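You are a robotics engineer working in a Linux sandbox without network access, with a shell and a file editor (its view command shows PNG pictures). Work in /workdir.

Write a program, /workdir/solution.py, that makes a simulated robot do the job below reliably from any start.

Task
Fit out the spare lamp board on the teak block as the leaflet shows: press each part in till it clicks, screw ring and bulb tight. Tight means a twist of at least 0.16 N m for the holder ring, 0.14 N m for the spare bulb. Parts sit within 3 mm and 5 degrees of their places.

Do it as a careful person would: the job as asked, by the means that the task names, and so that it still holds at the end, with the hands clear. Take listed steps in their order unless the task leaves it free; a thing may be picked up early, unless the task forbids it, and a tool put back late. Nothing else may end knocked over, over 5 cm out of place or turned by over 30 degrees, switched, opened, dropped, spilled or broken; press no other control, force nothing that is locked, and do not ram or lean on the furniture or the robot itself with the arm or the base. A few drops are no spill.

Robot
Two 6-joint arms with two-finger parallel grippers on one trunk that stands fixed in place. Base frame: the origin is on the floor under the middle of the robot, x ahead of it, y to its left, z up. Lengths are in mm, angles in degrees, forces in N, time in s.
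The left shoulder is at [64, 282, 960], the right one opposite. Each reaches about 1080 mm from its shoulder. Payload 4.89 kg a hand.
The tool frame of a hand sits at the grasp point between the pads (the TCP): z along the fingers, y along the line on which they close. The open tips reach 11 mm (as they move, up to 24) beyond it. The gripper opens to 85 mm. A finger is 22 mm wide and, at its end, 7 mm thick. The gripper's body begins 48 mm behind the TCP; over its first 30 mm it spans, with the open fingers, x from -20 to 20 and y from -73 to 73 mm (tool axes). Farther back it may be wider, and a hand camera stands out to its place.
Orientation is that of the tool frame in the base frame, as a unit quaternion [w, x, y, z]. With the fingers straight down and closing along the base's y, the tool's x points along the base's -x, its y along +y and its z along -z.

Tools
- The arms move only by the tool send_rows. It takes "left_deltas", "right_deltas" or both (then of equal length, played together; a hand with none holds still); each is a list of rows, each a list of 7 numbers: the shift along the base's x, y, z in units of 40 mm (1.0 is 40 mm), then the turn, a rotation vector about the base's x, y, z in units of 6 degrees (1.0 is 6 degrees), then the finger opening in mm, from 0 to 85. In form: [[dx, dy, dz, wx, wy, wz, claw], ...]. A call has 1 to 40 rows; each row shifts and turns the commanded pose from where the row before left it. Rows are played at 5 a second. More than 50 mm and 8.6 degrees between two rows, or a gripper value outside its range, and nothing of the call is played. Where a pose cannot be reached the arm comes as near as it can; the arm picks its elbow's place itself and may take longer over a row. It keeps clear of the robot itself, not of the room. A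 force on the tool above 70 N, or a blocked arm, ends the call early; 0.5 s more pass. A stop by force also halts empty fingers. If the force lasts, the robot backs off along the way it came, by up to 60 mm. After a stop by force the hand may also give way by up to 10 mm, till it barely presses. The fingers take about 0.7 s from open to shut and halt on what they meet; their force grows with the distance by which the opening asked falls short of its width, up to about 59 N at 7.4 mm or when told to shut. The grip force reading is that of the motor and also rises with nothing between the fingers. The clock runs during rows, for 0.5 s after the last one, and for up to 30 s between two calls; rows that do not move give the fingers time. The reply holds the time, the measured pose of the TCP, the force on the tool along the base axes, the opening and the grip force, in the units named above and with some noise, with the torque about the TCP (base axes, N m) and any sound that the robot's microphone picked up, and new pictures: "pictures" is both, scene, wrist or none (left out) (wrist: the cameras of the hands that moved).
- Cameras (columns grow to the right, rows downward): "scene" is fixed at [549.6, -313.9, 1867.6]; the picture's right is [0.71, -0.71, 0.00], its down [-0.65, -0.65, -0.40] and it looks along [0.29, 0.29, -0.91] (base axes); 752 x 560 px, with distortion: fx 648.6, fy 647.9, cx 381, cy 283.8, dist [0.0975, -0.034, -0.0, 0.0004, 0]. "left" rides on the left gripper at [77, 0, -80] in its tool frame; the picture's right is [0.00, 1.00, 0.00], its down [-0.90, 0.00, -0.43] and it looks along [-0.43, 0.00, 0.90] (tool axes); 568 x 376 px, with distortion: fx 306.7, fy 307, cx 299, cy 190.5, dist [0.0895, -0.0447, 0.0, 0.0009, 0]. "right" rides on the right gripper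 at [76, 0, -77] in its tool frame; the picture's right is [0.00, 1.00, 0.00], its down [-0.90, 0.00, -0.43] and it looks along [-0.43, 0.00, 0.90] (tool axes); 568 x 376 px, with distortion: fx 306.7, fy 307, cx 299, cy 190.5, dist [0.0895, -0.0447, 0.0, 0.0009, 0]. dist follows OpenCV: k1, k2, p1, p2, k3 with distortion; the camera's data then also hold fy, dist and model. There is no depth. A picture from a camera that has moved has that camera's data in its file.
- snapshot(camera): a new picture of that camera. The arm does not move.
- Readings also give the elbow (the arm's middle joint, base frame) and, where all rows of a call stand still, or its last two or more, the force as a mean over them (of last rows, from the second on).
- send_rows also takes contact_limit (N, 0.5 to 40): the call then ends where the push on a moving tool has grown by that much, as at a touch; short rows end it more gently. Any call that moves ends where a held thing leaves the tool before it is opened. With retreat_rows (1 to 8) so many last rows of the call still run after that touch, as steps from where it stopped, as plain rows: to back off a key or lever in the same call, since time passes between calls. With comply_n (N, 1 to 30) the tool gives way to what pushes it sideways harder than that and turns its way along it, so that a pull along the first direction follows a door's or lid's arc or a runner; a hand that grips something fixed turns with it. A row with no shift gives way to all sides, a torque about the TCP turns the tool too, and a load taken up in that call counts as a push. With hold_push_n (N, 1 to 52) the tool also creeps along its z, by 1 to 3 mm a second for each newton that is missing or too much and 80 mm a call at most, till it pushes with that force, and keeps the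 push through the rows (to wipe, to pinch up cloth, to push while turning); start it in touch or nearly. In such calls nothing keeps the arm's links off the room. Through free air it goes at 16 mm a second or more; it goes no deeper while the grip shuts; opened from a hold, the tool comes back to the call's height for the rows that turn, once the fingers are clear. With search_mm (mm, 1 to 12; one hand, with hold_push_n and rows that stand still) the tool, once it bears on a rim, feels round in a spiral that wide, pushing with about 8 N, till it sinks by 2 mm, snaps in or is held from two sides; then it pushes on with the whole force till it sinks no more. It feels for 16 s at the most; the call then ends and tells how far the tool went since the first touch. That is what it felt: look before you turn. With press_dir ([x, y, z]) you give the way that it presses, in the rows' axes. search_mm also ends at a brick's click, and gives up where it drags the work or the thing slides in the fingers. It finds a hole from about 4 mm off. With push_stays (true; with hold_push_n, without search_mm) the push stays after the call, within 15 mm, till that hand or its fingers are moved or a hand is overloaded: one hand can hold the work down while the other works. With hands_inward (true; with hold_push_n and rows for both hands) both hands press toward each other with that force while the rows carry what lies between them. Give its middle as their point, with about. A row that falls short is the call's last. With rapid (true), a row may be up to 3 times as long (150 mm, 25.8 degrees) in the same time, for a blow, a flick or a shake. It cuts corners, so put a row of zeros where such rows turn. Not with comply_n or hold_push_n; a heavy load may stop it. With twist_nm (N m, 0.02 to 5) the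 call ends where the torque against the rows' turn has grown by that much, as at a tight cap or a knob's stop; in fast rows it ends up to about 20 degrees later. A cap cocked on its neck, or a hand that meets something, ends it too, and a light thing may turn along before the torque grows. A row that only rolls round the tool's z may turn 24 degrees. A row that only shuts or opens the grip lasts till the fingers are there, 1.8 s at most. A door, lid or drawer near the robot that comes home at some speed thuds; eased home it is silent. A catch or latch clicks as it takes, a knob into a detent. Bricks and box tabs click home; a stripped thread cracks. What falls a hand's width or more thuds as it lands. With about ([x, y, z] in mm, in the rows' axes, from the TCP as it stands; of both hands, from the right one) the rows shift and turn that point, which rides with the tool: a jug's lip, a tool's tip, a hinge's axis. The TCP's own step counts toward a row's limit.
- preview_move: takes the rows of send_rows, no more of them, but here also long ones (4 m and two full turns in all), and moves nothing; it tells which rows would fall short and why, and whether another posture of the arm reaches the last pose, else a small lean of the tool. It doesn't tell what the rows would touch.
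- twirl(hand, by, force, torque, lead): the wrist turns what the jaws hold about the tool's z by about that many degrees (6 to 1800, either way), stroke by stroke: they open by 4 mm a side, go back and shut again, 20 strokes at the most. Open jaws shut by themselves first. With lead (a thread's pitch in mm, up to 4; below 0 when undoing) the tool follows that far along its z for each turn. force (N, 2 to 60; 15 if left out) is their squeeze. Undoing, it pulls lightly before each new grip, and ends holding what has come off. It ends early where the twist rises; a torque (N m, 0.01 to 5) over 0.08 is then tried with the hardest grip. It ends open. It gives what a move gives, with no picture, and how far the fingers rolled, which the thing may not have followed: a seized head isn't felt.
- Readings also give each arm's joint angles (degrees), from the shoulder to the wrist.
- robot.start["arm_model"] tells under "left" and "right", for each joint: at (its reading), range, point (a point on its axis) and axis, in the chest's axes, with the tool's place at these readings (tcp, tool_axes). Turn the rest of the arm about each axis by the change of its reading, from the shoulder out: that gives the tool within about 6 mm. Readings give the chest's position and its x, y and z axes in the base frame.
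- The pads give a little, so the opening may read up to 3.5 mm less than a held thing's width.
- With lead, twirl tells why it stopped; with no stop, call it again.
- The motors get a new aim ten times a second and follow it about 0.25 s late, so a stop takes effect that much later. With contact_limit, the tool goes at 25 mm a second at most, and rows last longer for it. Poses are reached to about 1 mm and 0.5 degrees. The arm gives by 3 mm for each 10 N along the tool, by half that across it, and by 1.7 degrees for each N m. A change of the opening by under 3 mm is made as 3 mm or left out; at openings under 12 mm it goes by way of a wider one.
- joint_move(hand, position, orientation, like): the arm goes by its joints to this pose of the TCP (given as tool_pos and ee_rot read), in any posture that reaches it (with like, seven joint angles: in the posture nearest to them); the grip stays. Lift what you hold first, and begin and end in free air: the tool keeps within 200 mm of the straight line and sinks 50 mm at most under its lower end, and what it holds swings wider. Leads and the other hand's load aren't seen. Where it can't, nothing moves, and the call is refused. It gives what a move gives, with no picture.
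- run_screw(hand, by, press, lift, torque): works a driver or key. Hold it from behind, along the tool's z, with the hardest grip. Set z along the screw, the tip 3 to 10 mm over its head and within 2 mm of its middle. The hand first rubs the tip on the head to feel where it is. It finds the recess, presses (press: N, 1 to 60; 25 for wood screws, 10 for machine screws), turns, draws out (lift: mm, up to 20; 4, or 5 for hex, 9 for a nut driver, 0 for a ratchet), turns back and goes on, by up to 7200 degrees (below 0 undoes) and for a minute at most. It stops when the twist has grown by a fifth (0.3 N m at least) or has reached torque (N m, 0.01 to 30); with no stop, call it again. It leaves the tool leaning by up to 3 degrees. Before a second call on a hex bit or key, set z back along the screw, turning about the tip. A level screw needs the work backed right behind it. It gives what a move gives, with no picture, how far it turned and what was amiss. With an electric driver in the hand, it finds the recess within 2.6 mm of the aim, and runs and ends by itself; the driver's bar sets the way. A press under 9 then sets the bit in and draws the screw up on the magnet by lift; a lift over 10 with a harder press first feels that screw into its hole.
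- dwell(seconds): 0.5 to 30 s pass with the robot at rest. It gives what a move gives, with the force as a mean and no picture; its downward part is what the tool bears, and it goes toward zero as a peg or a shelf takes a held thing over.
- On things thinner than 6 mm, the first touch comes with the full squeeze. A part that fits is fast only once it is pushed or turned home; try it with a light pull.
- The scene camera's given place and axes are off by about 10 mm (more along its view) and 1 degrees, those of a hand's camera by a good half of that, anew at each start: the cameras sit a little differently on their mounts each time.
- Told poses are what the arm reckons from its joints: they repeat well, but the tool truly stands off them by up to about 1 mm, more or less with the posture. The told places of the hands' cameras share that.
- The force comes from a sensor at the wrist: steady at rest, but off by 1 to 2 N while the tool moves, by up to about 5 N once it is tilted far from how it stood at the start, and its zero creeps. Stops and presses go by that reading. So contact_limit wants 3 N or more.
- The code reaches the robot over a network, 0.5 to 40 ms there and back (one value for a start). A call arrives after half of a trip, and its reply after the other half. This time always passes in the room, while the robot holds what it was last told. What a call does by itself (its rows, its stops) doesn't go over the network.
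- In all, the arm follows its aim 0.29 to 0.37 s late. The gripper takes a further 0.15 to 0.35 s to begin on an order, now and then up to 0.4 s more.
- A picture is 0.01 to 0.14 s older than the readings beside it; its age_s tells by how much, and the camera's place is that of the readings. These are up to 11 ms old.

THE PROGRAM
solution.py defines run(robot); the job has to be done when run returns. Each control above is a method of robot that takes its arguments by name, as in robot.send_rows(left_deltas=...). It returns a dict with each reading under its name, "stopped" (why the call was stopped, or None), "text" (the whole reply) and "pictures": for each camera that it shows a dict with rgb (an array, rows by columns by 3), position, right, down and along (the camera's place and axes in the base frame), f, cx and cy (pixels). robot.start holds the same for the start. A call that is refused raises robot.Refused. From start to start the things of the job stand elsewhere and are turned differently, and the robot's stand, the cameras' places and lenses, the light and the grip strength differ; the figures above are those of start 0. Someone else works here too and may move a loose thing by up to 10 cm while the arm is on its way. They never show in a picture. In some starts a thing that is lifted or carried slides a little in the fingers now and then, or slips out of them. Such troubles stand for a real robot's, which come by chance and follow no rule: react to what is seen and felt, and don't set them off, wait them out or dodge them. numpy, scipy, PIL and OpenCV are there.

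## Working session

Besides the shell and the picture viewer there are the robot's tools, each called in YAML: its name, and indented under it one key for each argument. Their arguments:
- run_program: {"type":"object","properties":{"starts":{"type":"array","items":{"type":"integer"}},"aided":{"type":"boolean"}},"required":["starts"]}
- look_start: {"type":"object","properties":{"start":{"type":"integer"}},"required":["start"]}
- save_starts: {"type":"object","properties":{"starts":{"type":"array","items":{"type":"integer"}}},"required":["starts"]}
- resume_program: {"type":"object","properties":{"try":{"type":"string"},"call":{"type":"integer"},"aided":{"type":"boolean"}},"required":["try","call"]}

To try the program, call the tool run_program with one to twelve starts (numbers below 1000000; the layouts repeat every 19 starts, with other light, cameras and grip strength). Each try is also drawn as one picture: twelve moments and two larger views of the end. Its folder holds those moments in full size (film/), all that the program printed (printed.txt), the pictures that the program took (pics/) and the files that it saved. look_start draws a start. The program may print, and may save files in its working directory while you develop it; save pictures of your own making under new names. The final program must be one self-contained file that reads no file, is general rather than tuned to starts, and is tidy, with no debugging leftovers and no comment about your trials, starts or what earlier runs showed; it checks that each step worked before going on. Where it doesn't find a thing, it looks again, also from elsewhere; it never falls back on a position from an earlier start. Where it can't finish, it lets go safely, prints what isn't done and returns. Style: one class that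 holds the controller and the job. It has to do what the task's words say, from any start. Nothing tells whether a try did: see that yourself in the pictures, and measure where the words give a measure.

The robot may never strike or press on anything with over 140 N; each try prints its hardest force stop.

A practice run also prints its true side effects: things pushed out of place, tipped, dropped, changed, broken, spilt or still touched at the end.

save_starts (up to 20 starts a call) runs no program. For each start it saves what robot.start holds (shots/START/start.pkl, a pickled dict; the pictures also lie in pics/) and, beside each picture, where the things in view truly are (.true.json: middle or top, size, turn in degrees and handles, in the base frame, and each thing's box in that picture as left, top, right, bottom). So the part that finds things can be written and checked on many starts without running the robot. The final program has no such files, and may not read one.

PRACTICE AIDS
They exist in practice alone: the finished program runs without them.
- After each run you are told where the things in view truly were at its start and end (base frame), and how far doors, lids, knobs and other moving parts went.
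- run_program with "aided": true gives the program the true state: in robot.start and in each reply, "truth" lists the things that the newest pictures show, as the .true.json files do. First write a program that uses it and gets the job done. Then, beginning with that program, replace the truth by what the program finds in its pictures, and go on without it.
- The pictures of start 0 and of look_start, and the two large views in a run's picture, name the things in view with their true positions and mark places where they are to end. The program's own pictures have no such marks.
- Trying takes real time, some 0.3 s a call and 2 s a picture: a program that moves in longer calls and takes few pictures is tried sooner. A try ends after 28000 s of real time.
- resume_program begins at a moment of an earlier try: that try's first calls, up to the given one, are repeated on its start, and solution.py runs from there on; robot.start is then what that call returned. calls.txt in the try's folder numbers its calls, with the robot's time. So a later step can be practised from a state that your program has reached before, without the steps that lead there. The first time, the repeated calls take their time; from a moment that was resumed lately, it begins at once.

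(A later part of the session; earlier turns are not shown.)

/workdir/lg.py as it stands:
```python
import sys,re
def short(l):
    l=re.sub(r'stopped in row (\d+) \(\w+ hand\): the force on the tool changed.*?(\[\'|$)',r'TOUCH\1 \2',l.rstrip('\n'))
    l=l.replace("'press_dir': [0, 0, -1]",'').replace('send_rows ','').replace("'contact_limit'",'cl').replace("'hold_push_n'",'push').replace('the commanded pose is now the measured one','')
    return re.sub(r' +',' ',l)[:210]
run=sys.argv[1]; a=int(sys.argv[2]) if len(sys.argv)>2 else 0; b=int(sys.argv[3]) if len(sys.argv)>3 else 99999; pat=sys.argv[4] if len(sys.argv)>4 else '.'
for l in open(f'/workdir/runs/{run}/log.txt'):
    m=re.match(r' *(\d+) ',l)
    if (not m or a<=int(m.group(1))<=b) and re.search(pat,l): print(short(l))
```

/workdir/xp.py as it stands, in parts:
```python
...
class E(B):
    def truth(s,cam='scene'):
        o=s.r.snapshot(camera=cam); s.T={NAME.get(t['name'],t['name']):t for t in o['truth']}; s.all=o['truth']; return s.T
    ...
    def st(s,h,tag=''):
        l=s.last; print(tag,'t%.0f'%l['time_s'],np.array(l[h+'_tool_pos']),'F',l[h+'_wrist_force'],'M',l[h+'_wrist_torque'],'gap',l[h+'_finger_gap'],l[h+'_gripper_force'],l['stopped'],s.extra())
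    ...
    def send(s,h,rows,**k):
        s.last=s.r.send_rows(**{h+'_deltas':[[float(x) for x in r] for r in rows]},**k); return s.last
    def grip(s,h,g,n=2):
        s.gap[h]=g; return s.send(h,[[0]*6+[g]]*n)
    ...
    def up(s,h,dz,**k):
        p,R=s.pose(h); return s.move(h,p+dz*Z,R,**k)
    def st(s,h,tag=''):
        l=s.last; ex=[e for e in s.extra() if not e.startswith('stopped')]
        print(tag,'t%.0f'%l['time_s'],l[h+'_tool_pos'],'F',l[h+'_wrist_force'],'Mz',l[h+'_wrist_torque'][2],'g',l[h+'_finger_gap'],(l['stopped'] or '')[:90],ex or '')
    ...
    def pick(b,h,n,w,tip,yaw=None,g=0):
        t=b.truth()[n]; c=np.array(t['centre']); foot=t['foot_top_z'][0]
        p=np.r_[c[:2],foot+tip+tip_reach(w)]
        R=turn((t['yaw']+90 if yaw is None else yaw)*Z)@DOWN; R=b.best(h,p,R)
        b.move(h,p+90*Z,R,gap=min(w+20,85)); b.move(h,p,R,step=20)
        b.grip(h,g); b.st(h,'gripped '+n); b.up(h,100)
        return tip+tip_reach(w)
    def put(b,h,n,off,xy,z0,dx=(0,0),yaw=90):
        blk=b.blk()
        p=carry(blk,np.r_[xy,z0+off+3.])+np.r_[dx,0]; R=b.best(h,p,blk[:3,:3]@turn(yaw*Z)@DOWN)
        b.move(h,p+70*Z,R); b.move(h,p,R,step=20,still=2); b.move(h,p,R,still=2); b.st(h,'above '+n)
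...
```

```bash
cd /workdir; cat runs/012_start5/exp.txt | sed 's/  */ /g' | cut -c1-110; cp /tmp/sol_dev_old.py solution.py
```

```text
down arrive: err [-1. 0. -0.3] rot [0.11, 0.23, 0.0]
down still: err [-1. 0.2 -0.3] rot [0.11, 0.23, 0.0]
down still: err [-1. 0.1 -0.3] rot [0.11, 0.23, 0.0]
down still: err [-1. 0.2 -0.3] rot [0.11, 0.23, 0.0]
down [ 0. 0. -22.] n3 r2 : err [-1. -0.2 0.2] rot [0.11, 0.23, 0.0]
down [0. 0. 0.] n1 r0 : err [-1. -0.2 0.3] rot [0.11, 0.23, 0.0]
down [0.3 0. 0. ] n1 r1 : err [-1.3 -0.2 0.3] rot [0.11, 0.23, 0.0]
down [0.3 0. 0. ] n1 r1 : err [-0.9 0.1 0.3] rot [0.11, 0.23, 0.0]
down [0.3 0. 0. ] n1 r1 : err [-1.2 0.1 0.4] rot [0.11, 0.23, 0.0]
down [-0.3 0. 0. ] n1 r1 : err [-0.9 0.1 0.4] rot [0.11, 0.23, 0.0]
down [-0.3 0. 0. ] n1 r1 : err [-0.6 0.1 0.4] rot [0.11, 0.23, 0.0]
down [-0.3 0. 0. ] n1 r1 : err [-1. -0.3 0.1] rot [0.11, 0.23, 0.0]
down [-0.3 0. 0. ] n1 r1 : err [-0.7 -0.2 0. ] rot [0.11, 0.23, 0.0]
down [0. 0.3 0. ] n1 r1 : err [-0.7 -0.5 0.1] rot [0.11, 0.23, 0.0]
down [0. 0.3 0. ] n1 r1 : err [-0.7 -0.8 0.1] rot [0.11, 0.23, 0.0]
down [0. 0.3 0. ] n1 r1 : err [-0.9 -0.2 0.4] rot [0.11, 0.23, 0.0]
down [ 0. -0.3 0. ] n1 r1 : err [-1. -0. 0.3] rot [0.11, 0.23, 0.0]
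down [ 0. -0.3 0. ] n1 r1 : err [-0.7 -0.6 0.3] rot [0.11, 0.23, 0.0]
down [ 0. -0.3 0. ] n1 r1 : err [-0.7 -0.2 0.3] rot [0.11, 0.23, 0.0]
down [ 0. -0.3 0. ] n1 r1 : err [-0.7 0.1 0.3] rot [0.11, 0.23, 0.0]
down [ 0. 0. -4.] n1 r0 {'contact_limit': 5}: err [-0.8 0. 0.3] rot [0.11, 0.23, 0.0]
down [0. 0. 0.] n1 r0 : err [-0.9 0. 0.3] rot [0.11, 0.23, 0.0]
down [ 0. 0. -9.] n2 r0 {'contact_limit': 5}: err [-0.9 0. 0.1] rot [0.11, 0.23, 0.0]
down [0. 0. 0.] n1 r0 : err [-0.8 0. 0.2] rot [0.11, 0.23, 0.0]
down [0. 0. 5.] n1 r1 : err [-0.7 0.1 0.4] rot [0.11, 0.23, 0.0]
down [ 0. 0. -2.] n1 r1 : err [-0.7 -0.1 0.4] rot [0.11, 0.23, 0.0]
down [ 0. 0. -2.] n1 r1 : err [-0.8 0. 0.3] rot [0.11, 0.23, 0.0]
down [ 0. 0. -2.] n1 r1 : err [-0.7 0. 0.5] rot [0.11, 0.23, 0.0]
down [ 0. 0. -6.] n3 r1 : err [-0.8 0.1 -0.2] rot [0.11, 0.23, 0.0]
tilt arrive: err [-0.4 -0.6 0.2] rot [0.08, -0.37, -0.01]
tilt still: err [-0.4 -0.7 0.2] rot [0.06, -0.33, -0.05]
tilt still: err [-0.4 -0.7 0.2] rot [0.06, -0.33, -0.05]
tilt still: err [-0.4 -0.6 0.2] rot [0.06, -0.33, -0.05]
tilt [ 0. 0. -22.] n3 r2 : err [-0.7 -0.5 -0.1] rot [0.06, -0.33, -0.05]
tilt [0. 0. 0.] n1 r0 : err [-0.7 -0.5 0. ] rot [0.06, -0.33, -0.05]
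tilt [0.3 0. 0. ] n1 r1 : err [ 0.1 -0.1 0.2] rot [0.06, -0.33, -0.05]
tilt [0.3 0. 0. ] n1 r1 : err [-0.3 -0.2 0.3] rot [0.06, -0.33, -0.05]
tilt [0.3 0. 0. ] n1 r1 : err [-0.6 -0.2 0.3] rot [0.06, -0.33, -0.05]
tilt [-0.3 0. 0. ] n1 r1 : err [-0.3 -0.2 0.3] rot [0.06, -0.33, -0.05]
tilt [-0.3 0. 0. ] n1 r1 : err [ 0. -0.2 0.3] rot [0.06, -0.33, -0.05]
tilt [-0.3 0. 0. ] n1 r1 : err [-0.5 -0.4 0.4] rot [0.06, -0.33, -0.05]
tilt [-0.3 0. 0. ] n1 r1 : err [-0.2 -0.4 0.3] rot [0.06, -0.33, -0.05]
tilt [0. 0.3 0. ] n1 r1 : err [-0.2 -0.7 0.3] rot [0.06, -0.33, -0.05]
tilt [0. 0.3 0. ] n1 r1 : err [-0.2 -1. 0.3] rot [0.06, -0.33, -0.05]
tilt [0. 0.3 0. ] n1 r1 : err [-0.6 -0.4 0.2] rot [0.06, -0.33, -0.05]
tilt [ 0. -0.3 0. ] n1 r1 : err [-0.6 -0.1 0.1] rot [0.06, -0.33, -0.05]
tilt [ 0. -0.3 0. ] n1 r1 : err [-0.4 -0.8 0.2] rot [0.06, -0.33, -0.05]
tilt [ 0. -0.3 0. ] n1 r1 : err [-0.4 -0.5 0.3] rot [0.06, -0.33, -0.05]
tilt [ 0. -0.3 0. ] n1 r1 : err [-0.4 -0.2 0.3] rot [0.06, -0.33, -0.05]
tilt [ 0. 0. -4.] n1 r0 {'contact_limit': 5}: err [-0.2 -0.1 0. ] rot [0.06, -0.33, -0.05]
tilt [0. 0. 0.] n1 r0 : err [-0.2 -0.1 0.2] rot [0.06, -0.33, -0.05]
tilt [ 0. 0. -9.] n2 r0 {'contact_limit': 5}: err [-0.3 -0.2 0.3] rot [0.16, -0.46, -0.13]
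tilt [0. 0. 0.] n1 r0 : err [-0.3 -0.1 0.1] rot [0.06, -0.33, -0.05]
tilt [0. 0. 5.] n1 r1 : err [-0.3 0. 0. ] rot [0.06, -0.33, -0.05]
tilt [ 0. 0. -2.] n1 r1 : err [-0.3 -0.4 0.2] rot [0.06, -0.33, -0.05]
tilt [ 0. 0. -2.] n1 r1 : err [-0.4 -0.2 0. ] rot [0.16, -0.46, -0.13]
tilt [ 0. 0. -2.] n1 r1 : err [-0.3 0. -0.2] rot [0.16, -0.46, -0.13]
tilt [ 0. 0. -6.] n3 r1 : err [-0.4 0. 0.1] rot [0.06, -0.33, -0.05]
```

```bash
cd /workdir; for r in 011_start5 011_start0; do grep -h twirl runs/$r/log.txt | cut -c1-420; done; python lg.py 011_start5 1360 1378 | cut -c1-160;  python lg.py 011_start5 1530 1545 | cut -c1-160; python lg.py 011_start0 2484 2500 | cut -c1-160; grep -h -o "teak switch block middle [^;]*" runs/011_start*/*.txt | head
```

```text
1365  2991       twirl {'hand': 'right', 'by': 900, 'force': 20, 'torque': 0.25, 'lead': 2} [762.8, 33.2, 833.6] F[0.3, 0.9, -1.0] g69.4  ['fingers rolled: 900.0', 'strokes: 6']
1366  3018       twirl {'hand': 'right', 'by': 900, 'force': 20, 'torque': 0.25, 'lead': 2} [762.7, 32.8, 833.4] F[0.4, 0.9, -0.3] g69.4 the twist at the wrist rose to the torque asked for ['fingers rolled: 129.0', 'strokes: 3']
1537  3461       twirl {'hand': 'right', 'by': 900, 'force': 20, 'torque': 0.25, 'lead': 3.6} [762.1, 32.3, 894.3] F[0.0, 1.3, -0.3] g66.6  ['fingers rolled: 900.0', 'strokes: 7']
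1538  3490       twirl {'hand': 'right', 'by': 900, 'force': 20, 'torque': 0.25, 'lead': 3.6} [763.3, 30.7, 894.0] F[-0.3, 1.2, -0.3] g66.6 the twist at the wrist rose to the torque asked for ['fingers rolled: 173.0', 'strokes: 4']
2305  4852       twirl {'hand': 'right', 'by': 900, 'force': 20, 'torque': 0.25, 'lead': 2} [800.5, -103.9, 834.5] F[-1.6, -1.3, 1.5] g67.2  ['fingers rolled: 900.0', 'strokes: 7']
2306  4879       twirl {'hand': 'right', 'by': 900, 'force': 20, 'torque': 0.25, 'lead': 2} [801.3, -104.0, 833.5] F[-1.8, -1.8, 1.1] g67.2 the twist at the wrist rose to the torque asked for ['fingers rolled: 164.0', 'strokes: 4']
2489  5354       twirl {'hand': 'right', 'by': 900, 'force': 20, 'torque': 0.25, 'lead': 3.6} [798.6, -104.4, 892.3] F[-2.2, -1.7, 1.3] g65.5  ['stops so far: 1, the hardest at 70 N', 'fingers rolled: 900.0', 'strokes: 7']
2490  5381       twirl {'hand': 'right', 'by': 900, 'force': 20, 'torque': 0.25, 'lead': 3.6} [798.6, -103.7, 891.6] F[-2.0, -1.8, 1.4] g65.5 the twist at the wrist rose to the torque asked for ['stops so far: 1, the hardest at 70 N', 'fingers rolled: 172.0', 'strokes: 4']
1361 2928 block True found 0.50 d[-0.1 -0.3 -0.2] r[0.0, 0.0, 0.09]
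1361 2928 locate ring right [762.1 32.6 820. ] up[-0.01, -0.0, 1.0] score 0.57 moved 0.5 1deg
1361 2928 sits True [-0.1 0.1 6.1 -0.3 -0.4 -5.4]
1364 2934 {cl: 6} [761.8, 32.6, 837.3] F[0.2, 1.3, 0.5] g60.5 
1364 2934 feel short 0.0 off [-0.3 0.2 -0.3]
1365 2991 twirl {'hand': 'right', 'by': 900, 'force': 20, 'torque': 0.25, 'lead': 2} [762.8, 33.2, 833.6] F[0.3, 0.9, -1.0] g69.4 ['fingers rolled: 900.0', 'str
1366 3018 twirl {'hand': 'right', 'by': 900, 'force': 20, 'torque': 0.25, 'lead': 2} [762.7, 32.8, 833.4] F[0.4, 0.9, -0.3] g69.4 the twist at the wrist rose to
1371 3026 block True found 0.42 d[-0.1 -0. -0.3] r[0.01, -0.0, -0.07]
1371 3026 locate ring right [762.1 32.7 813.9] up[0.16, 0.07, 0.98] score 0.35 moved 6.1 11deg
1371 3026 DONE ring 149s cpu 414
1371 3026 advance adaptor
1375 3037 locate adaptor right [ 588. -294.8 783. ] up[-0.01, 1.0, 0.0] score 0.53 moved 0.6 0deg
1375 3037 plan right t30lo w38.0 open52.0 cost 5.1 stops 0 cpu0.8
1533 3388 block True found 0.47 d[-0.1 -0.3 -0. ] r[-0.0, 0.01, -0.08]
1533 3388 locate bulb right [762.2 32.1 870.2] up[0.0, -0.0, 1.0] score 0.56 moved 0.8 0deg
1533 3388 sits True [-0.1 0. 11.4 -0. -0.5 6.2]
1536 3395 {cl: 6} [762.3, 31.8, 900.8] F[-0.1, 1.4, 0.2] g69.1 
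1536 3395 feel short 0.0 off [-0.1 -0.2 0.5]
1537 3461 twirl {'hand': 'right', 'by': 900, 'force': 20, 'torque': 0.25, 'lead': 3.6} [762.1, 32.3, 894.3] F[0.0, 1.3, -0.3] g66.6 ['fingers rolled: 900.0', 's
1538 3490 twirl {'hand': 'right', 'by': 900, 'force': 20, 'torque': 0.25, 'lead': 3.6} [763.3, 30.7, 894.0] F[-0.3, 1.2, -0.3] g66.6 the twist at the wrist rose
1543 3498 block False found 0.07 d[0. 0. 0.] r[0.0, 0.0, 0.0]
1543 3498 locate bulb right [761.9 30.6 859.2] up[-0.03, -0.01, 1.0] score 0.54 moved 11.1 2deg
1543 3498 DONE bulb 161s cpu 427
2484 5270 block True found 0.39 d[-0.3 0.7 -0. ] r[-0.0, 0.02, -0.15]
2484 5270 locate bulb left [ 798. -103.8 869.3] up[-0.01, 0.03, 1.0] score 0.52 moved 0.9 2deg
2484 5270 sits True [ 0.6 0.2 11.4 -0. -1.6 1.8]
2485 5279 {} [399.9, 519.3, 1051.8] F[0.6, -0.7, 0.3] g85.1 ['stops so far: 1, the hardest at 70 N']
2486 5286 {} [799.0, -104.5, 924.8] F[-2.0, -1.9, 1.4] g68.3 ['stops so far: 1, the hardest at 70 N']
2487 5287 {} [798.1, -103.6, 912.1] F[-1.8, -1.8, 1.6] g68.3 ['stops so far: 1, the hardest at 70 N']
2488 5289 {cl: 6} [799.5, -103.1, 899.2] F[-2.3, -1.6, 1.4] g68.3 ['stops so far: 1, the hardest at 70 N']
2488 5289 feel short 0.0 off [ 0.8 0.5 -0.2]
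2489 5354 twirl {'hand': 'right', 'by': 900, 'force': 20, 'torque': 0.25, 'lead': 3.6} [798.6, -104.4, 892.3] F[-2.2, -1.7, 1.3] g65.5 ['stops so far: 1, the ha
2490 5381 twirl {'hand': 'right', 'by': 900, 'force': 20, 'torque': 0.25, 'lead': 3.6} [798.6, -103.7, 891.6] F[-2.0, -1.8, 1.4] g65.5 the twist at the wrist ro
2491 5383 {} [798.4, -104.0, 931.9] F[-2.1, -1.5, 0.8] g68.8 ['stops so far: 1, the hardest at 70 N']
2492 5385 {} [755.8, -104.0, 961.2] F[-2.0, -1.8, 1.1] g85.1 ['stops so far: 1, the hardest at 70 N']
2494 5389 {} [798.4, -145.5, 961.1] F[-2.8, -1.4, 1.2] g85.1 ['stops so far: 1, the hardest at 70 N']
2495 5389 block False found 0.13 d[0. 0. 0.] r[0.0, 0.0, 0.0]
2495 5389 locate bulb right [ 798.7 -104.2 860. ] up[-0.01, 0.0, 1.0] score 0.61 moved 9.4 2deg
2495 5389 DONE bulb 229s cpu 670
2496 5396 {} [400.7, -520.9, 1050.9] F[-2.3, -1.5, 1.7] g85.1 ['stops so far: 1, the hardest at 70 N']
```

```bash
cd /workdir; ls runs/008_start5 runs/009_start5 runs/010_start5 | head -50; cat xp.py | head -60; tail -40 runs/010_start5/solution.py; head -c 5000 runs/010_start5/printed.txt
```

```text
runs/008_start5:
calls.txt
film
film.png
pics
printed.txt
solution.py

runs/009_start5:
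calls.txt
film
film.png
pics
printed.txt
solution.py

runs/010_start5:
calls.txt
film
film.png
pics
printed.txt
solution.py
from lib import *
from base import B,DOWN,ik
HOLE={'switch':(-103,-39,16),'regulator':(27,-39,16),'socket':(90,-39,16),'lens':(-103,38,14),'fuse base':(-50,38,16),'holder':(35,38,12)}
class E(B):
    def truth(s,cam='scene'):
        o=s.r.snapshot(camera=cam); s.T={NAME.get(t['name'],t['name']):t for t in o['truth']}; s.all=o['truth']; return s.T
    def tell(s,n):
        t=s.truth().get(n); print('   truth',n,t and (t['centre'],t['yaw'],t['tilt']),'block',s.T['block']['centre'],s.T['block']['yaw'])
    def st(s,h,tag=''):
        l=s.last; print(tag,'t%.0f'%l['time_s'],np.array(l[h+'_tool_pos']),'F',l[h+'_wrist_force'],'M',l[h+'_wrist_torque'],'gap',l[h+'_finger_gap'],l[h+'_gripper_force'],l['stopped'],s.extra())
    def extra(s):
        return [l for l in s.last['text'].split('\n') if l and not l.startswith(('left_','right_','chest','time_s','truth')) and 'joints allow' not in l]
    def send(s,h,rows,**k):
        s.last=s.r.send_rows(**{h+'_deltas':[[float(x) for x in r] for r in rows]},**k); return s.last
    def grip(s,h,g,n=2):
        s.gap[h]=g; return s.send(h,[[0]*6+[g]]*n)
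    def best(s,h,p,R,n=2):
        c=[R@turn(360/n*k*Z) for k in range(n)]
        return min(c,key=lambda R:abs(ik(h,p,R)[1]))
    def up(s,h,dz,**k):
        p,R=s.pose(h); return s.move(h,p+dz*Z,R,**k)
    def st(s,h,tag=''):
        l=s.last; ex=[e for e in s.extra() if not e.startswith('stopped')]
        print(tag,'t%.0f'%l['time_s'],l[h+'_tool_pos'],'F',l[h+'_wrist_force'],'Mz',l[h+'_wrist_torque'][2],'g',l[h+'_finger_gap'],(l['stopped'] or '')[:90],ex or '')
    def blk(s):
        T=s.truth(); return pose(np.array(T['block']['centre'])+18*Z,turn(T['block']['yaw']*Z))
    def pick(b,h,n,w,tip,yaw=None,g=0):
        t=b.truth()[n]; c=np.array(t['centre']); foot=t['foot_top_z'][0]
        p=np.r_[c[:2],foot+tip+tip_reach(w)]
        R=turn((t['yaw']+90 if yaw is None else yaw)*Z)@DOWN; R=b.best(h,p,R)
        b.move(h,p+90*Z,R,gap=min(w+20,85)); b.move(h,p,R,step=20)
        b.grip(h,g); b.st(h,'gripped '+n); b.up(h,100)
        return tip+tip_reach(w)
    def put(b,h,n,off,xy,z0,dx=(0,0),yaw=90):
        blk=b.blk()
        p=carry(blk,np.r_[xy,z0+off+3.])+np.r_[dx,0]; R=b.best(h,p,blk[:3,:3]@turn(yaw*Z)@DOWN)
        b.move(h,p+70*Z,R); b.move(h,p,R,step=20,still=2); b.move(h,p,R,still=2); b.st(h,'above '+n)
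    def steps(b,h,n,d,fmax):
        out=[]
        for i in range(n):
            b.send(h,[[0,0,-d/40,0,0,0,b.gap[h]]]+[[0]*6+[b.gap[h]]]*1); f=b.last[h+'_wrist_force'][2]
            out.append(f"{b.last[h+'_tool_pos'][2]}:{f}"+''.join(e for e in b.extra() if 'heard' in e))
            if f>fmax or b.last['stopped']: break
        print('  steps',' '.join(out))
import sys; sys.path.insert(0,'/workdir')
from xp import *
def run(robot):
    b=E(robot); T=b.truth(); h='right'
    def yaws():
        T=b.truth(); return f"r{T['ring']['yaw']:.0f}/{T['ring']['centre'][2]:.0f} h{T['holder']['yaw']:.0f} j{b.last[h+'_joint angles'][-1]}"
    b.last=robot.twirl(hand=h,by=600,force=20,lead=2); b.st(h,'twirl'); print(yaws())
    b.send(h,[[0,0,0,0,0,4,b.last[h+'_finger_gap']]]*7); b.grip(h,0); out=[]
    for i in range(28):
        b.send(h,[[0,0,0,0,0,-1,0]]); out.append(f"{b.last[h+'_wrist_torque'][2]}"+''.join(b.extra()))
        if i%4==3: out.append(yaws())
    print(' '.join(out))
    for tq in (.1,.15,.2,.3,.5):
        b.send(h,[[0,0,0,0,0,.03,0],[0]*7]); m0=b.last[h+'_wrist_torque'][2]
        b.send(h,[[0,0,0,0,0,-1/6,0]]*15,twist_nm=tq); print(tq,m0,b.last[h+'_wrist_torque'][2],(b.last['stopped'] or '')[:60],yaws())
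    b.grip(h,66)
    for tq in (.2,.3,.5):
        b.last=robot.twirl(hand=h,by=60,force=20,torque=tq,lead=2); b.st(h,'twirl %s'%tq); print(yaws())
    b.grip(h,0); out=[]
    for i in range(12):
        b.send(h,[[0,0,0,0,0,1,0]]); out.append(f"{b.last[h+'_wrist_torque'][2]}"+''.join(b.extra()))
        if i%4==3: out.append(yaws())
    print(' '.join(out))
twirl t228 [768.5, 24.9, 830.2] F [-0.2, 0.2, 0.3] Mz 0.0 g 67.2  ['fingers rolled: 600.0', 'strokes: 5']
r-87/814 h113 j35.7
0.04 0.04 0.04 0.04 r-110/814 h113 j-108.9 0.02 0.04 0.04 0.05 r-135/814 h113 j-84.8 0.05 0.04 0.04 0.04 r-159/814 h113 j-60.9 0.04 0.04 0.05 0.12 r178/813 h113 j-37.0 0.16 0.14 0.14 0.16 r154/813 h106 j-13.1 0.15 0.16 0.21 0.21 r131/813 h88 j11.2 0.27 0.22 0.26 0.22 r109/813 h67 j34.9
0.1 0.11 -0.11 stopped in row 3 (right hand): the torque grew by the amount r108/813 h65 j36.1
0.15 -0.11 -0.11 stopped in row 3 (right hand): the torque grew by the amount r108/813 h65 j36.5
0.2 -0.11 -0.14 stopped in row 3 (right hand): the torque grew by the amount r107/813 h64 j37.1
0.3 -0.11 0.12  r93/813 h50 j51.6
0.5 0.12 0.15  r78/813 h35 j66.7
twirl 0.2 t289 [767.4, 24.1, 830.5] F [0.5, -0.5, -0.1] Mz 0.01 g 69.4 the twist at the wrist rose to the torque asked for ['fingers rolled: 1.0', 'strokes: 2']
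r77/813 h33 j68.3
twirl 0.3 t303 [766.9, 23.5, 830.5] F [0.2, -0.4, 0.0] Mz 0.01 g 69.4 the twist at the wrist rose to the torque asked for ['fingers rolled: 1.0', 'strokes: 2']
r72/813 h27 j75.7
twirl 0.5 t317 [766.8, 23.5, 831.0] F [0.6, -0.3, 0.1] Mz 0.01 g 69.4 the twist at the wrist rose to the torque asked for ['fingers rolled: 6.0', 'strokes: 2']
r64/813 h21 j92.6
-0.14 -0.16 -0.13 -0.12 r87/813 h31 j69.2 -0.12 -0.08 -0.02 -0.02 r112/814 h33 j44.9 -0.02 -0.03 -0.03 -0.03 r136/814 h33 j20.7
```

```bash
cd /workdir; grep -n -i twirl runs/009_start5/calls.txt runs/008_start5/calls.txt runs/010_start5/calls.txt| cut -c1-200 | head -20; head -3 runs/010_start5/calls.txt | cut -c1-200; tail -25 runs/009_start5/solution.py; cut -c1-260 runs/009_start5/printed.txt | tail -32
```

```text
runs/009_start5/calls.txt:61:61 112.9 s twirl
runs/009_start5/calls.txt:90:90 147.7 s twirl
runs/009_start5/calls.txt:93:93 156.0 s twirl
runs/009_start5/calls.txt:96:96 174.4 s twirl
runs/009_start5/calls.txt:99:99 238.7 s twirl
runs/009_start5/calls.txt:123:123 271.0 s twirl
runs/009_start5/calls.txt:125:125 279.3 s twirl
runs/009_start5/calls.txt:127:127 297.1 s twirl
runs/009_start5/calls.txt:129:129 359.6 s twirl
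runs/008_start5/calls.txt:61:61 112.9 s twirl
runs/008_start5/calls.txt:90:90 147.7 s twirl
runs/008_start5/calls.txt:93:93 156.0 s twirl
runs/008_start5/calls.txt:96:96 174.4 s twirl
runs/008_start5/calls.txt:99:99 238.7 s twirl
runs/010_start5/calls.txt:61:61 112.9 s twirl
runs/010_start5/calls.txt:90:90 147.7 s twirl
runs/010_start5/calls.txt:93:93 156.0 s twirl
runs/010_start5/calls.txt:96:96 174.4 s twirl
runs/010_start5/calls.txt:98:98 227.9 s twirl
runs/010_start5/calls.txt:153:153 289.2 s twirl
1 0.1 s snapshot
2 0.1 s snapshot
3 2.1 s send_rows
import sys; sys.path.insert(0,'/workdir')
from xp import *
def run(robot):
    b=E(robot); T=b.truth(); h='right'
    n='bulb' if T.get('bulb',{'centre':[0,0,0]})['centre'][2]>850 else 'ring'
    if n=='bulb': b.gap[h]=66; b.up(h,-100,step=20)
    print(b.last[h+'_joint angles'])
    b.send(h,[[0,0,0,0,0,4,b.last[h+'_finger_gap']]]*3); b.grip(h,0); b.tell(n); out=[]
    for i in range(40):
        b.send(h,[[0,0,0,0,0,-2/6,0],[0]*7]); out.append(f"{b.last[h+'_wrist_torque'][2]}"+''.join(b.extra()))
        if i%10==9: print(' '.join(out)); out=[]; b.tell(n); b.tell('holder')
[22.8, 54.3, 0.0, 47.0, 100.5, 89.9, 93.2]
   truth bulb ([769.0, 25.0, 858.0], -52.0, 0) block [717.0, 21.0, 778.0] -43.0
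0.12 0.12 0.13 0.14 0.13 0.13 0.13 0.14 0.14 0.12
   truth bulb ([769.0, 25.0, 858.0], -72.0, 0) block [717.0, 21.0, 778.0] -43.0
   truth holder ([769.0, 25.0, 806.0], 96.0, 0) block [717.0, 21.0, 778.0] -43.0
0.12 0.13 0.14 0.13 0.12 0.13 0.12 0.13 0.13 0.12
   truth bulb ([769.0, 25.0, 858.0], -92.0, 0) block [717.0, 21.0, 778.0] -43.0
   truth holder ([769.0, 25.0, 806.0], 76.0, 0) block [717.0, 21.0, 778.0] -43.0
0.12 0.13 0.14 0.13 0.13 0.13 0.14 0.13 0.13 0.13
   truth bulb ([769.0, 25.0, 858.0], -112.0, 0) block [717.0, 21.0, 778.0] -43.0
   truth holder ([769.0, 25.0, 806.0], 56.0, 0) block [717.0, 21.0, 778.0] -43.0
0.14 0.13 0.13 0.12 0.12 0.13 0.13 0.13 0.13 0.13
   truth bulb ([769.0, 25.0, 858.0], -132.0, 0) block [717.0, 21.0, 778.0] -43.0
   truth holder ([769.0, 25.0, 806.0], 36.0, 0) block [717.0, 21.0, 778.0] -43.0
```

```bash
cd /workdir; tail -n +3 runs/008_start5/solution.py | cut -c1-220; cut -c1-200 runs/008_start5/printed.txt | tail -22
```

```text
def run(robot):
    b=E(robot); T=b.truth(); h='right'
    n='bulb' if T.get('bulb',{'centre':[0,0,0]})['centre'][2]>850 else 'ring'
    if n=='bulb': b.gap[h]=66; b.up(h,-100,step=20)
    print(b.last[h+'_joint angles'])
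    b.send(h,[[0,0,0,0,0,4,b.last[h+'_finger_gap']]]*3); b.grip(h,0); b.tell(n); out=[]
    for i in range(40):
        b.send(h,[[0,0,0,0,0,-2/6,0],[0]*7]); out.append(f"{b.last[h+'_wrist_torque'][2]}"+''.join(b.extra()))
        if i%10==9: print(' '.join(out)); out=[]; b.tell(n); b.tell('holder')
[22.8, 56.2, 0.0, 52.4, 108.8, 89.8, 90.8]
   truth ring ([768.0, 25.0, 813.0], 157.0, 0) block [717.0, 21.0, 778.0] -43.0
0.11 0.11 0.11 0.13 0.12 0.13 0.12 0.12 0.13 0.11
   truth ring ([768.0, 25.0, 813.0], 138.0, 0) block [717.0, 21.0, 778.0] -43.0
   truth holder ([768.0, 25.0, 806.0], 95.0, 0) block [717.0, 21.0, 778.0] -43.0
0.13 0.13 0.13 0.12 0.12 0.12 0.12 0.12 0.13 0.12
   truth ring ([768.0, 25.0, 813.0], 118.0, 0) block [717.0, 21.0, 778.0] -43.0
   truth holder ([768.0, 25.0, 806.0], 75.0, 0) block [717.0, 21.0, 778.0] -43.0
0.15 0.12 0.11 0.15 0.11 0.12 0.11 0.12 0.13 0.11
   truth ring ([768.0, 25.0, 813.0], 98.0, 0) block [717.0, 21.0, 778.0] -43.0
   truth holder ([768.0, 25.0, 806.0], 55.0, 0) block [717.0, 21.0, 778.0] -43.0
0.14 0.13 0.12 0.12 0.12 0.12 0.11 0.13 0.12 0.13
   truth ring ([768.0, 25.0, 813.0], 78.0, 0) block [717.0, 21.0, 778.0] -43.0
   truth holder ([768.0, 25.0, 806.0], 35.0, 0) block [717.0, 21.0, 778.0] -43.0
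```

```bash
cd /workdir; cat > solution.py <<'EOF'
import sys; sys.path.insert(0,'/workdir')
from xp import *
def run(robot):
    b=E(robot); T=b.truth(); h='right'
    def yaws(n):
        T=b.truth(); return f"[rel{(T[n]['yaw']-T['holder']['yaw'])%360:.0f} z{T[n]['centre'][2]:.0f} h{T['holder']['yaw']:.0f} b{T['block']['yaw']:.0f}]"
    def tighten(n,lead,w):
        b.last=robot.twirl(hand=h,by=1100,force=20,lead=lead); b.st(h,'twirl'); print(yaws(n), b.last[h+'_joint angles'][-1])
        g=b.last[h+'_finger_gap']; j=b.last[h+'_joint angles'][-1]
        k=int(round((j+70)/24)); 
        if k>0: b.send(h,[[0,0,0,0,0,4,g]]*k)
        b.grip(h,w-9,3); b.st(h,'grip'); out=[]
        b.send(h,[[0]*6+[w-9]]*5,hold_push_n=20); b.st(h,'pushed')
        for i in range(5):
            b.send(h,[[0,0,0,0,0,-.5,w-9]]*10,hold_push_n=20,twist_nm=.26); b.st(h,'  turn'); print('  ',yaws(n))
            if b.last['stopped']: break
        for i in range(2):
            b.send(h,[[0,0,0,0,0,-.5,w-9]]*3,hold_push_n=20); b.st(h,'  more'); print('  ',yaws(n))
        b.grip(h,w+14,3); b.st(h,'open'); print('  ',yaws(n)); b.up(h,80); b.st(h,'up')
    tighten('ring',2,46)
    off=b.pick(h,'bulb',54.4,60,g=45); b.put(h,'bulb',off,(35,38),33); b.up(h,-12,step=4); b.st(h,'in'); print(yaws('bulb'))
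    b.grip(h,68,3)
    tighten('bulb',3.6,54)
EOF
```

```text
(no output)
```

resume_program:
  try: "010_start5"
  call: 98
  aided: true

```text
start 5: the program ran to its end; ended at 378 s after 41 calls; force stops 0; side effects: none; picture: runs/013_start5/film.png
truly, at the start (base frame, mm): teak switch block middle [712.0, 21.0, 778.0], turned -43.0 degrees; switch insert middle [620.0, 378.0, 780.0], turned 46.0 degrees; switch insert middle [648.0, 304.0, 780.0], turned -125.0 degrees; switch insert middle [734.0, 521.0, 772.0], turned -95.0 degrees; fan regulator middle [723.0, 271.0, 786.0], turned -75.0 degrees; regulator cap middle [596.0, 500.0, 769.0], turned 82.0 degrees; fuse base middle [714.0, 426.0, 783.0], turned 13.0 degrees; fuse carrier middle [744.0, 354.0, 779.0], turned 8.0 degrees; pilot lens middle [689.0, 196.0, 779.0], turned -79.0 degrees; socket insert middle [695.0, -239.0, 785.0], turned -86.0 degrees; two pin adaptor middle [589.0, -295.0, 782.0], turned -49.0 degrees; batten holder middle [778.0, -252.0, 790.0], turned 66.0 degrees; holder ring middle [669.0, -349.0, 777.0], turned -118.0 degrees; spare bulb middle [758.0, -341.0, 818.0], turned -101.0 degrees; switch parts board middle [670.0, 325.0, 770.0], turned -90.0 degrees; lamp parts board middle [698.0, -281.0, 773.0], turned -101.0 degrees
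truly, at the end (base frame, mm): teak switch block middle [716.0, 25.0, 778.0], turned -49.0 degrees; switch insert middle [620.0, 378.0, 780.0], turned 46.0 degrees; switch insert middle [648.0, 304.0, 780.0], turned -125.0 degrees; switch insert middle [734.0, 521.0, 772.0], turned -95.0 degrees; fan regulator middle [723.0, 271.0, 786.0], turned -75.0 degrees; regulator cap middle [596.0, 500.0, 769.0], turned 82.0 degrees; fuse base middle [714.0, 426.0, 783.0], turned 13.0 degrees; fuse carrier middle [744.0, 354.0, 779.0], turned 8.0 degrees; pilot lens middle [689.0, 196.0, 779.0], turned -79.0 degrees; socket insert middle [745.0, -69.0, 797.0], turned -50.0 degrees; two pin adaptor middle [589.0, -295.0, 782.0], turned -49.0 degrees; batten holder middle [767.0, 23.0, 806.0], turned 58.0 degrees; holder ring middle [767.0, 23.0, 813.0], turned 101.0 degrees; spare bulb middle [767.0, 23.0, 858.0], turned -75.0 degrees; lamp board leaflet middle [988.0, -56.0, 893.0], turned -94.0 degrees; switch parts board middle [670.0, 325.0, 770.0], turned -90.0 degrees
twirl t265 [768.1, 24.2, 829.4] F [0.0, -0.1, 0.4] Mz 0.01 g 67.5 it turns too hard, or the strokes slip, at about 0.85 N m ['fingers rolled: 129.0', 'strokes: 5']
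[rel43 z813 h98 b-49] -11.6
grip t268 [768.0, 24.1, 829.4] F [0.0, 0.3, 0.3] Mz 0.02 g 46.7  
pushed t270 [768.0, 24.0, 829.4] F [-4.2, -2.4, 20.1] Mz 0.09 g 46.7  
  turn t271 [768.0, 24.3, 829.2] F [-0.5, 0.7, 1.1] Mz -0.18 g 46.7 stopped in row 3 (right hand): the torque grew by the amount asked; the commanded pose is  
   [rel43 z813 h96 b-49]
  more t272 [767.9, 24.5, 828.5] F [-5.1, -2.6, 18.2] Mz 0.17 g 46.7  
   [rel43 z813 h90 b-49]
  more t273 [768.2, 24.9, 827.4] F [-4.8, -0.5, 18.6] Mz 0.17 g 46.7  
   [rel43 z813 h85 b-49]
open t275 [768.3, 24.5, 826.4] F [0.2, 0.5, 0.1] Mz 0.01 g 60.5  
   [rel43 z813 h85 b-49]
up t277 [768.7, 24.0, 897.9] F [0.4, 0.1, -0.8] Mz 0.0 g 60.5  
gripped bulb t284 [758.5, -341.3, 847.8] F [0.5, -0.3, 0.7] Mz 0.01 g 53.8  
above bulb t291 [767.5, 23.5, 911.9] F [0.2, -0.1, -0.1] Mz 0.02 g 53.8  
in t293 [768.0, 24.2, 900.0] F [1.4, 1.1, 0.4] Mz 0.02 g 53.8  
[rel227 z870 h85 b-49]
twirl t363 [767.5, 22.8, 890.8] F [0.3, -0.1, 0.4] Mz 0.02 g 66.6  ['fingers rolled: 1070.0', 'strokes: 7']
[rel239 z859 h84 b-49] 151.6
grip t367 [767.7, 22.9, 890.7] F [-0.1, -0.2, 0.3] Mz 0.02 g 52.8  
pushed t369 [767.7, 23.0, 890.6] F [-3.1, -1.8, 20.3] Mz 0.04 g 53.1  
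  turn t372 [767.6, 23.0, 890.4] F [0.7, 0.0, 1.4] Mz -0.16 g 52.8 stopped in row 10 (right hand): the torque grew by the amount asked; the commanded pose is 
   [rel228 z858 h72 b-49]
  more t373 [767.8, 23.5, 890.4] F [-3.7, -2.6, 19.1] Mz 0.47 g 52.8  
   [rel227 z858 h66 b-49]
  more t375 [768.1, 23.6, 890.1] F [-3.6, -2.4, 19.0] Mz 0.43 g 53.1  
   [rel227 z858 h59 b-49]
open t377 [767.9, 23.5, 890.1] F [0.0, -0.6, 0.2] Mz 0.0 g 68.8  
   [rel227 z858 h58 b-49]
up t378 [767.9, 23.4, 959.8] F [0.1, -0.3, -0.7] Mz -0.01 g 68.8
```

```bash
cd /workdir; python lg.py 011_start0 256 316 | grep -v -E "advance|cl: 6|feel short 0" | cut -c1-170; echo;  python lg.py 011_start0 424 460 | grep -v -E "advance|cl: 6|feel short 0" | cut -c1-170
```

```text
 259 535 locate switch left [776.2 353.3 779.7] up[1.0, 0.01, 0.03] score 0.51 moved 0.1 0deg rocker 18
 259 535 plan left t28lo w50.0 open64.0 cost 5.3 stops 324 cpu2.6
 266 549 pick gap 49.9 hover-correction [ 0.3 -0. 0.1 0.2 -0.5 0.1]
 266 549 stop SEAT [893.1 -21.3 804.9] up[0.0, -0.0, 1.0] t60hi depth 6.0
 268 556 load d[-0. -0. -0.] r[-0. -0.5 -0. ] scores [0.58, 0.25, 0.14, 0.27, 0.4, 0.29]
 268 556 block True found 0.56 d[-1.1 -0.9 0.2] r[0.0, -0.01, 0.02]
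 270 558 load d[ 0. -0. -0.] r[-0. -0.7 -0. ] scores [0.62, 0.21, 0.18, 0.24, 0.53, 0.46]
 270 558 block True found 0.48 d[0.1 0.1 0. ] r[0.0, -0.0, -0.07]
 272 560 {cl: 5} [876.6, -21.9, 819.7] F[0.9, -0.9, -1.7] g49.9 
 274 563 sits True [-0.5 -1.3 10.1 0. -0. 0.1]
 278 573 block True found 0.55 d[0.4 0.6 0.4] r[0.01, 0.01, -0.03]
 278 573 locate switch left [894.5 -21.3 801.8] up[-0.06, -0.23, 0.97] score 0.33 moved 4.2 14deg rocker 9
 278 573 sits False [ -2.1 -0. 6.2 -13.5 2.9 3.3]
 278 573 plan left t7hi w24.0 open38.0 cost 3.1 stops 0 cpu0.1
 285 585 pick gap 23.9 hover-correction [ 0.7 0.1 0.4 0.5 2.9 -0.7]
 285 585 stop SEAT [892.4 -21.4 802.6] up[-0.0, -0.0, 1.0] t20hi depth 9.0
 287 587 load d[0.1 0. 0. ] r[-0. 0.1 0. ] scores [0.32, 0.18, 0.19, 0.19, 0.26, 0.26]
 287 587 block True found 0.60 d[-0.6 -0.1 0.1] r[0.0, -0.01, 0.08]
 289 589 load d[0.1 0. 0. ] r[-0. 0.1 0.1] scores [0.33, 0.2, 0.19, 0.2, 0.27, 0.26]
 289 589 block True found 0.57 d[-0.3 0.1 -0. ] r[0.01, -0.0, 0.06]
 291 590 load d[0.2 0.1 0. ] r[-0. 0.2 0.1] scores [0.34, 0.19, 0.2, 0.19, 0.27, 0.27]
 291 590 block True found 0.56 d[ 0. -0.3 0.2] r[0.01, -0.0, -0.04]
 293 592 load d[ 0.2 0.1 -0. ] r[-0. 0.3 0.1] scores [0.34, 0.2, 0.21, 0.19, 0.26, 0.27]
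 293 592 block True found 0.56 d[-0.2 0.1 -0.1] r[0.0, -0.0, 0.02]
 296 595 {cl: 5} [891.8, -9.1, 843.5] F[1.7, 0.1, 1.4] g24.4 TOUCH3 
 296 595 feel short 16.1 off [ 1.3 -0.1 16. ]
 297 602 {push: 10, 'search_mm': 4, } [893.1, -5.2, 833.6] F[0.9, -0.2, 1.1] g24.4 stopped in row 3 (left hand): it sank and bears again, or is held from two sides; ['the
 298 603 stop SEAT [891.3 -21.6 802.8] up[-0.0, -0.0, 1.0] t20hi depth 9.0
 300 605 load d[0.2 0.1 0. ] r[-0. 0.3 0.1] scores [0.37, 0.21, 0.23, 0.2, 0.25, 0.29]
 300 605 block True found 0.60 d[-0.6 0.5 -0.1] r[0.0, -0.0, 0.17]
 302 606 load d[0.1 0.1 0.1] r[-0. 0.3 0.2] scores [0.37, 0.22, 0.23, 0.22, 0.26, 0.29]
 302 606 block True found 0.57 d[-0.1 0.1 0. ] r[0.0, -0.0, 0.04]
 304 608 load d[0.1 0.1 0.1] r[-0. 0.3 0.2] scores [0.38, 0.23, 0.23, 0.22, 0.27, 0.29]
 304 608 block True found 0.57 d[-0. -0.2 0. ] r[0.0, -0.0, 0.0]
 306 609 load d[0.1 0.1 0.1] r[-0. 0.3 0.2] scores [0.39, 0.22, 0.23, 0.21, 0.27, 0.3]
 306 609 block True found 0.57 d[ 0.1 0.2 -0. ] r[0.0, -0.0, 0.01]
 309 612 {cl: 5} [891.5, -8.8, 843.4] F[1.3, 0.0, 1.6] g24.4 TOUCH2 
 309 612 feel short 15.9 off [ 1.5 -0.3 15.8]
 310 621 {push: 10, 'search_mm': 4, } [892.5, -5.3, 832.4] F[0.1, -1.3, 0.6] g24.4 stopped in row 3 (left hand): it sank and bears again, or is held from two sides; ['the
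 312 624 sits False [-2.7 -3. 11.8 -0.1 -0.3 0.2]
 316 633 block True found 0.57 d[ 0.2 0.8 -0.2] r[0.01, 0.01, 0.05]
 316 633 locate switch left LOST

 424 880 locate switch left [729.7 79.1 772. ] up[0.98, -0.0, 0.22] score 0.65 moved 1.6 6deg rocker 13
 424 880 plan left t27lo w50.0 open64.0 cost 5.2 stops 324 cpu3.0
 431 896 pick gap 49.9 hover-correction [ 0. 0.1 -0. 0.1 -0.5 -0.2]
 431 896 stop SEAT [851.7 -23. 805.6] up[-0.0, -0.0, 1.0] t50hi depth 6.0
 433 901 load d[0.5 0. 0.3] r[ 0. -0.5 -0. ] scores [0.66, 0.23, 0.27, 0.27, 0.5, 0.5]
 433 901 block True found 0.51 d[-1.1 -0.9 -0. ] r[-0.0, 0.0, -0.04]
 435 903 load d[0.5 0. 0.4] r[ 0. -0.6 -0. ] scores [0.7, 0.17, 0.15, 0.21, 0.53, 0.45]
 435 903 block True found 0.51 d[-0.1 -0. 0.1] r[-0.0, -0.01, 0.01]
 437 904 load d[0.4 0. 0.5] r[ 0. -0.6 -0.1] scores [0.68, 0.16, 0.14, 0.22, 0.52, 0.43]
 437 904 block True found 0.52 d[ 0.2 0.1 -0.1] r[-0.0, 0.0, -0.05]
 439 906 load d[0.4 0. 0.6] r[ 0.1 -0.7 -0.1] scores [0.67, 0.16, 0.14, 0.22, 0.52, 0.43]
 439 906 block True found 0.52 d[ 0. -0.2 0. ] r[-0.0, 0.0, -0.0]
 442 909 {cl: 5} [835.8, -25.2, 822.5] F[1.4, -0.3, -1.3] g49.9 
 444 912 sits True [-0.1 -0. 9.2 -0. 0.1 0. ]
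 448 921 block True found 0.52 d[ 0.4 0.5 -0.2] r[-0.01, -0.02, -0.0]
 448 921 locate switch left [850.7 -22.8 802.2] up[-0.01, -0.24, 0.97] score 0.42 moved 3.0 14deg rocker 7
 448 921 sits False [ 0.4 -0.8 6.7 -13.7 0.3 0.4]
 448 921 plan right t4lo w24.0 open38.0 cost 5.4 stops 0 cpu0.1
 453 942 block True found 0.48 d[0.4 0.6 1.1] r[0.03, 0.02, 0.14]
 453 942 locate switch right [851.6 -23.1 798.5] up[-0.02, -0.0, 1.0] score 0.60 moved 3.8 13deg rocker 3
 453 942 plan right t1hi w50.0 open64.0 cost 3.2 stops 0 cpu0.1
 460 954 pick gap 49.9 hover-correction [-0.1 -0.2 0. 0.7 0.4 -0.4]
 460 954 stop SEAT [851.5 -22.9 802.1] up[-0.0, -0.0, 1.0] t0hi depth 10.5
```

```bash
cd /workdir; for r in 011_start5 011_start0; do python - <<EOF
import re
kind=None; out={}
for l in open('runs/$r/log.txt'):
    m=re.search(r'advance (.*)',l)
    if m: kind=m.group(1)
    m=re.search(r'stop (\w+) .* (t\d+\w\w)',l)
    if m: st=m.group(1)[0]+m.group(2); out.setdefault(kind,[]).append(st)
    m=re.search(r'load d.*scores \[([\d.]+)',l)
    if m: out[kind].append(m.group(1)[1:])
    m=re.search(r'locate .* score 0([\d.]+)',l)
    if m and len(out.get(kind,[]))<26: out.setdefault(kind,[]).append('L'+m.group(1))
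for k,v in out.items(): print(k,' '.join(v[:34]))
EOF
done
```

```text
switch L.68 L.66 St60hi .56 .62 L.75 L.68 L.69 L.72 L.73 L.70 L.73 L.72 L.65 L.64 L.63 St40hi .65 .69 .67 .71 L.58 L.65 ht4lo .53 L.43 St60hi .5 .64
socket L.69 St0hi .78 .77 L.83 L.79 L.78 L.79 L.72 L.81 L.76 L.81 L.82 L.79
regulator L.61 L.49 St0hi .55 .59 .59
holder L.55 St0hi .34 .37 L.55 L.58 L.58 L.51 L.54 L.58 L.64 L.54 L.53 L.59 L.54 L.60 L.57
fuse base L.67 St0hi .79 .78 L.55
lens L.43 L.47 L.43 L.44 L.47 L.45 L.45 L.50 L.47 L.53 L.50 ht10hi .56 L.41 St60hi .49 .55 .54 L.46 L.48 L.48
carrier L.59 St60hi .71 .75 .73 L.69
cap L.56 St0hi .67 .62 L.56
ring L.66 St0hi .6 .7 L.57 L.35
adaptor L.53 St60hi .68 .77 L.67 L.66 L.63 L.70 L.70 L.69 L.67 L.68 L.70 L.70 L.70 L.69 L.67
bulb L.47 St0hi .46 .52 L.56 L.54
switch L.58 ht6lo .73 L.65 St50hi .68 .7 .7 .65 L.32 L.33 L.33 L.34 L.32 L.34 L.33 L.31 L.34 L.34 L.33 L.33 L.34 St30lo .13 L.51 St60hi .58 .62 St20hi .32 .33 .34 .34 St20hi
socket L.73 St0hi .7 .75 L.77 L.69 L.76 L.68 L.67 L.66 L.67 L.72
regulator L.56 L.50 St0hi .55 .57
holder L.45 St10hi .43 .44 L.50 L.46 L.50 L.46 L.50
fuse base L.70 St30hi .59 .6 .6 L.53 L.62 L.52 L.63 L.60 L.61 L.53 L.62 L.62 L.52 L.49 L.48 L.51
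lens L.49 St30hi .61 .56 .55
carrier L.57 ht0hi .41 L.53 St50hi .95 .9 L.49 L.54 L.45 L.50 L.54 L.46 L.47 L.47 L.45 L.55 L.54 L.53
cap L.72 St0hi .7 .69 L.58 L.61 L.60 L.63 L.59 L.57 L.61 L.58 L.61 L.57 L.56 L.61 L.61
ring L.61 St0hi .63 .69 L.62 L.56
adaptor L.61 St60hi .79 L.63 St0hi .7 .61 .61 .66 L.35 St0hi .4 .47 St0hi .45 .49 L.53 L.63 ht50hi .65 L.61 St50hi .86 .78 .75 L.66
bulb L.56 ht24lo .45 L.57 L.60 St40hi .71 .69 L.52 L.61
```

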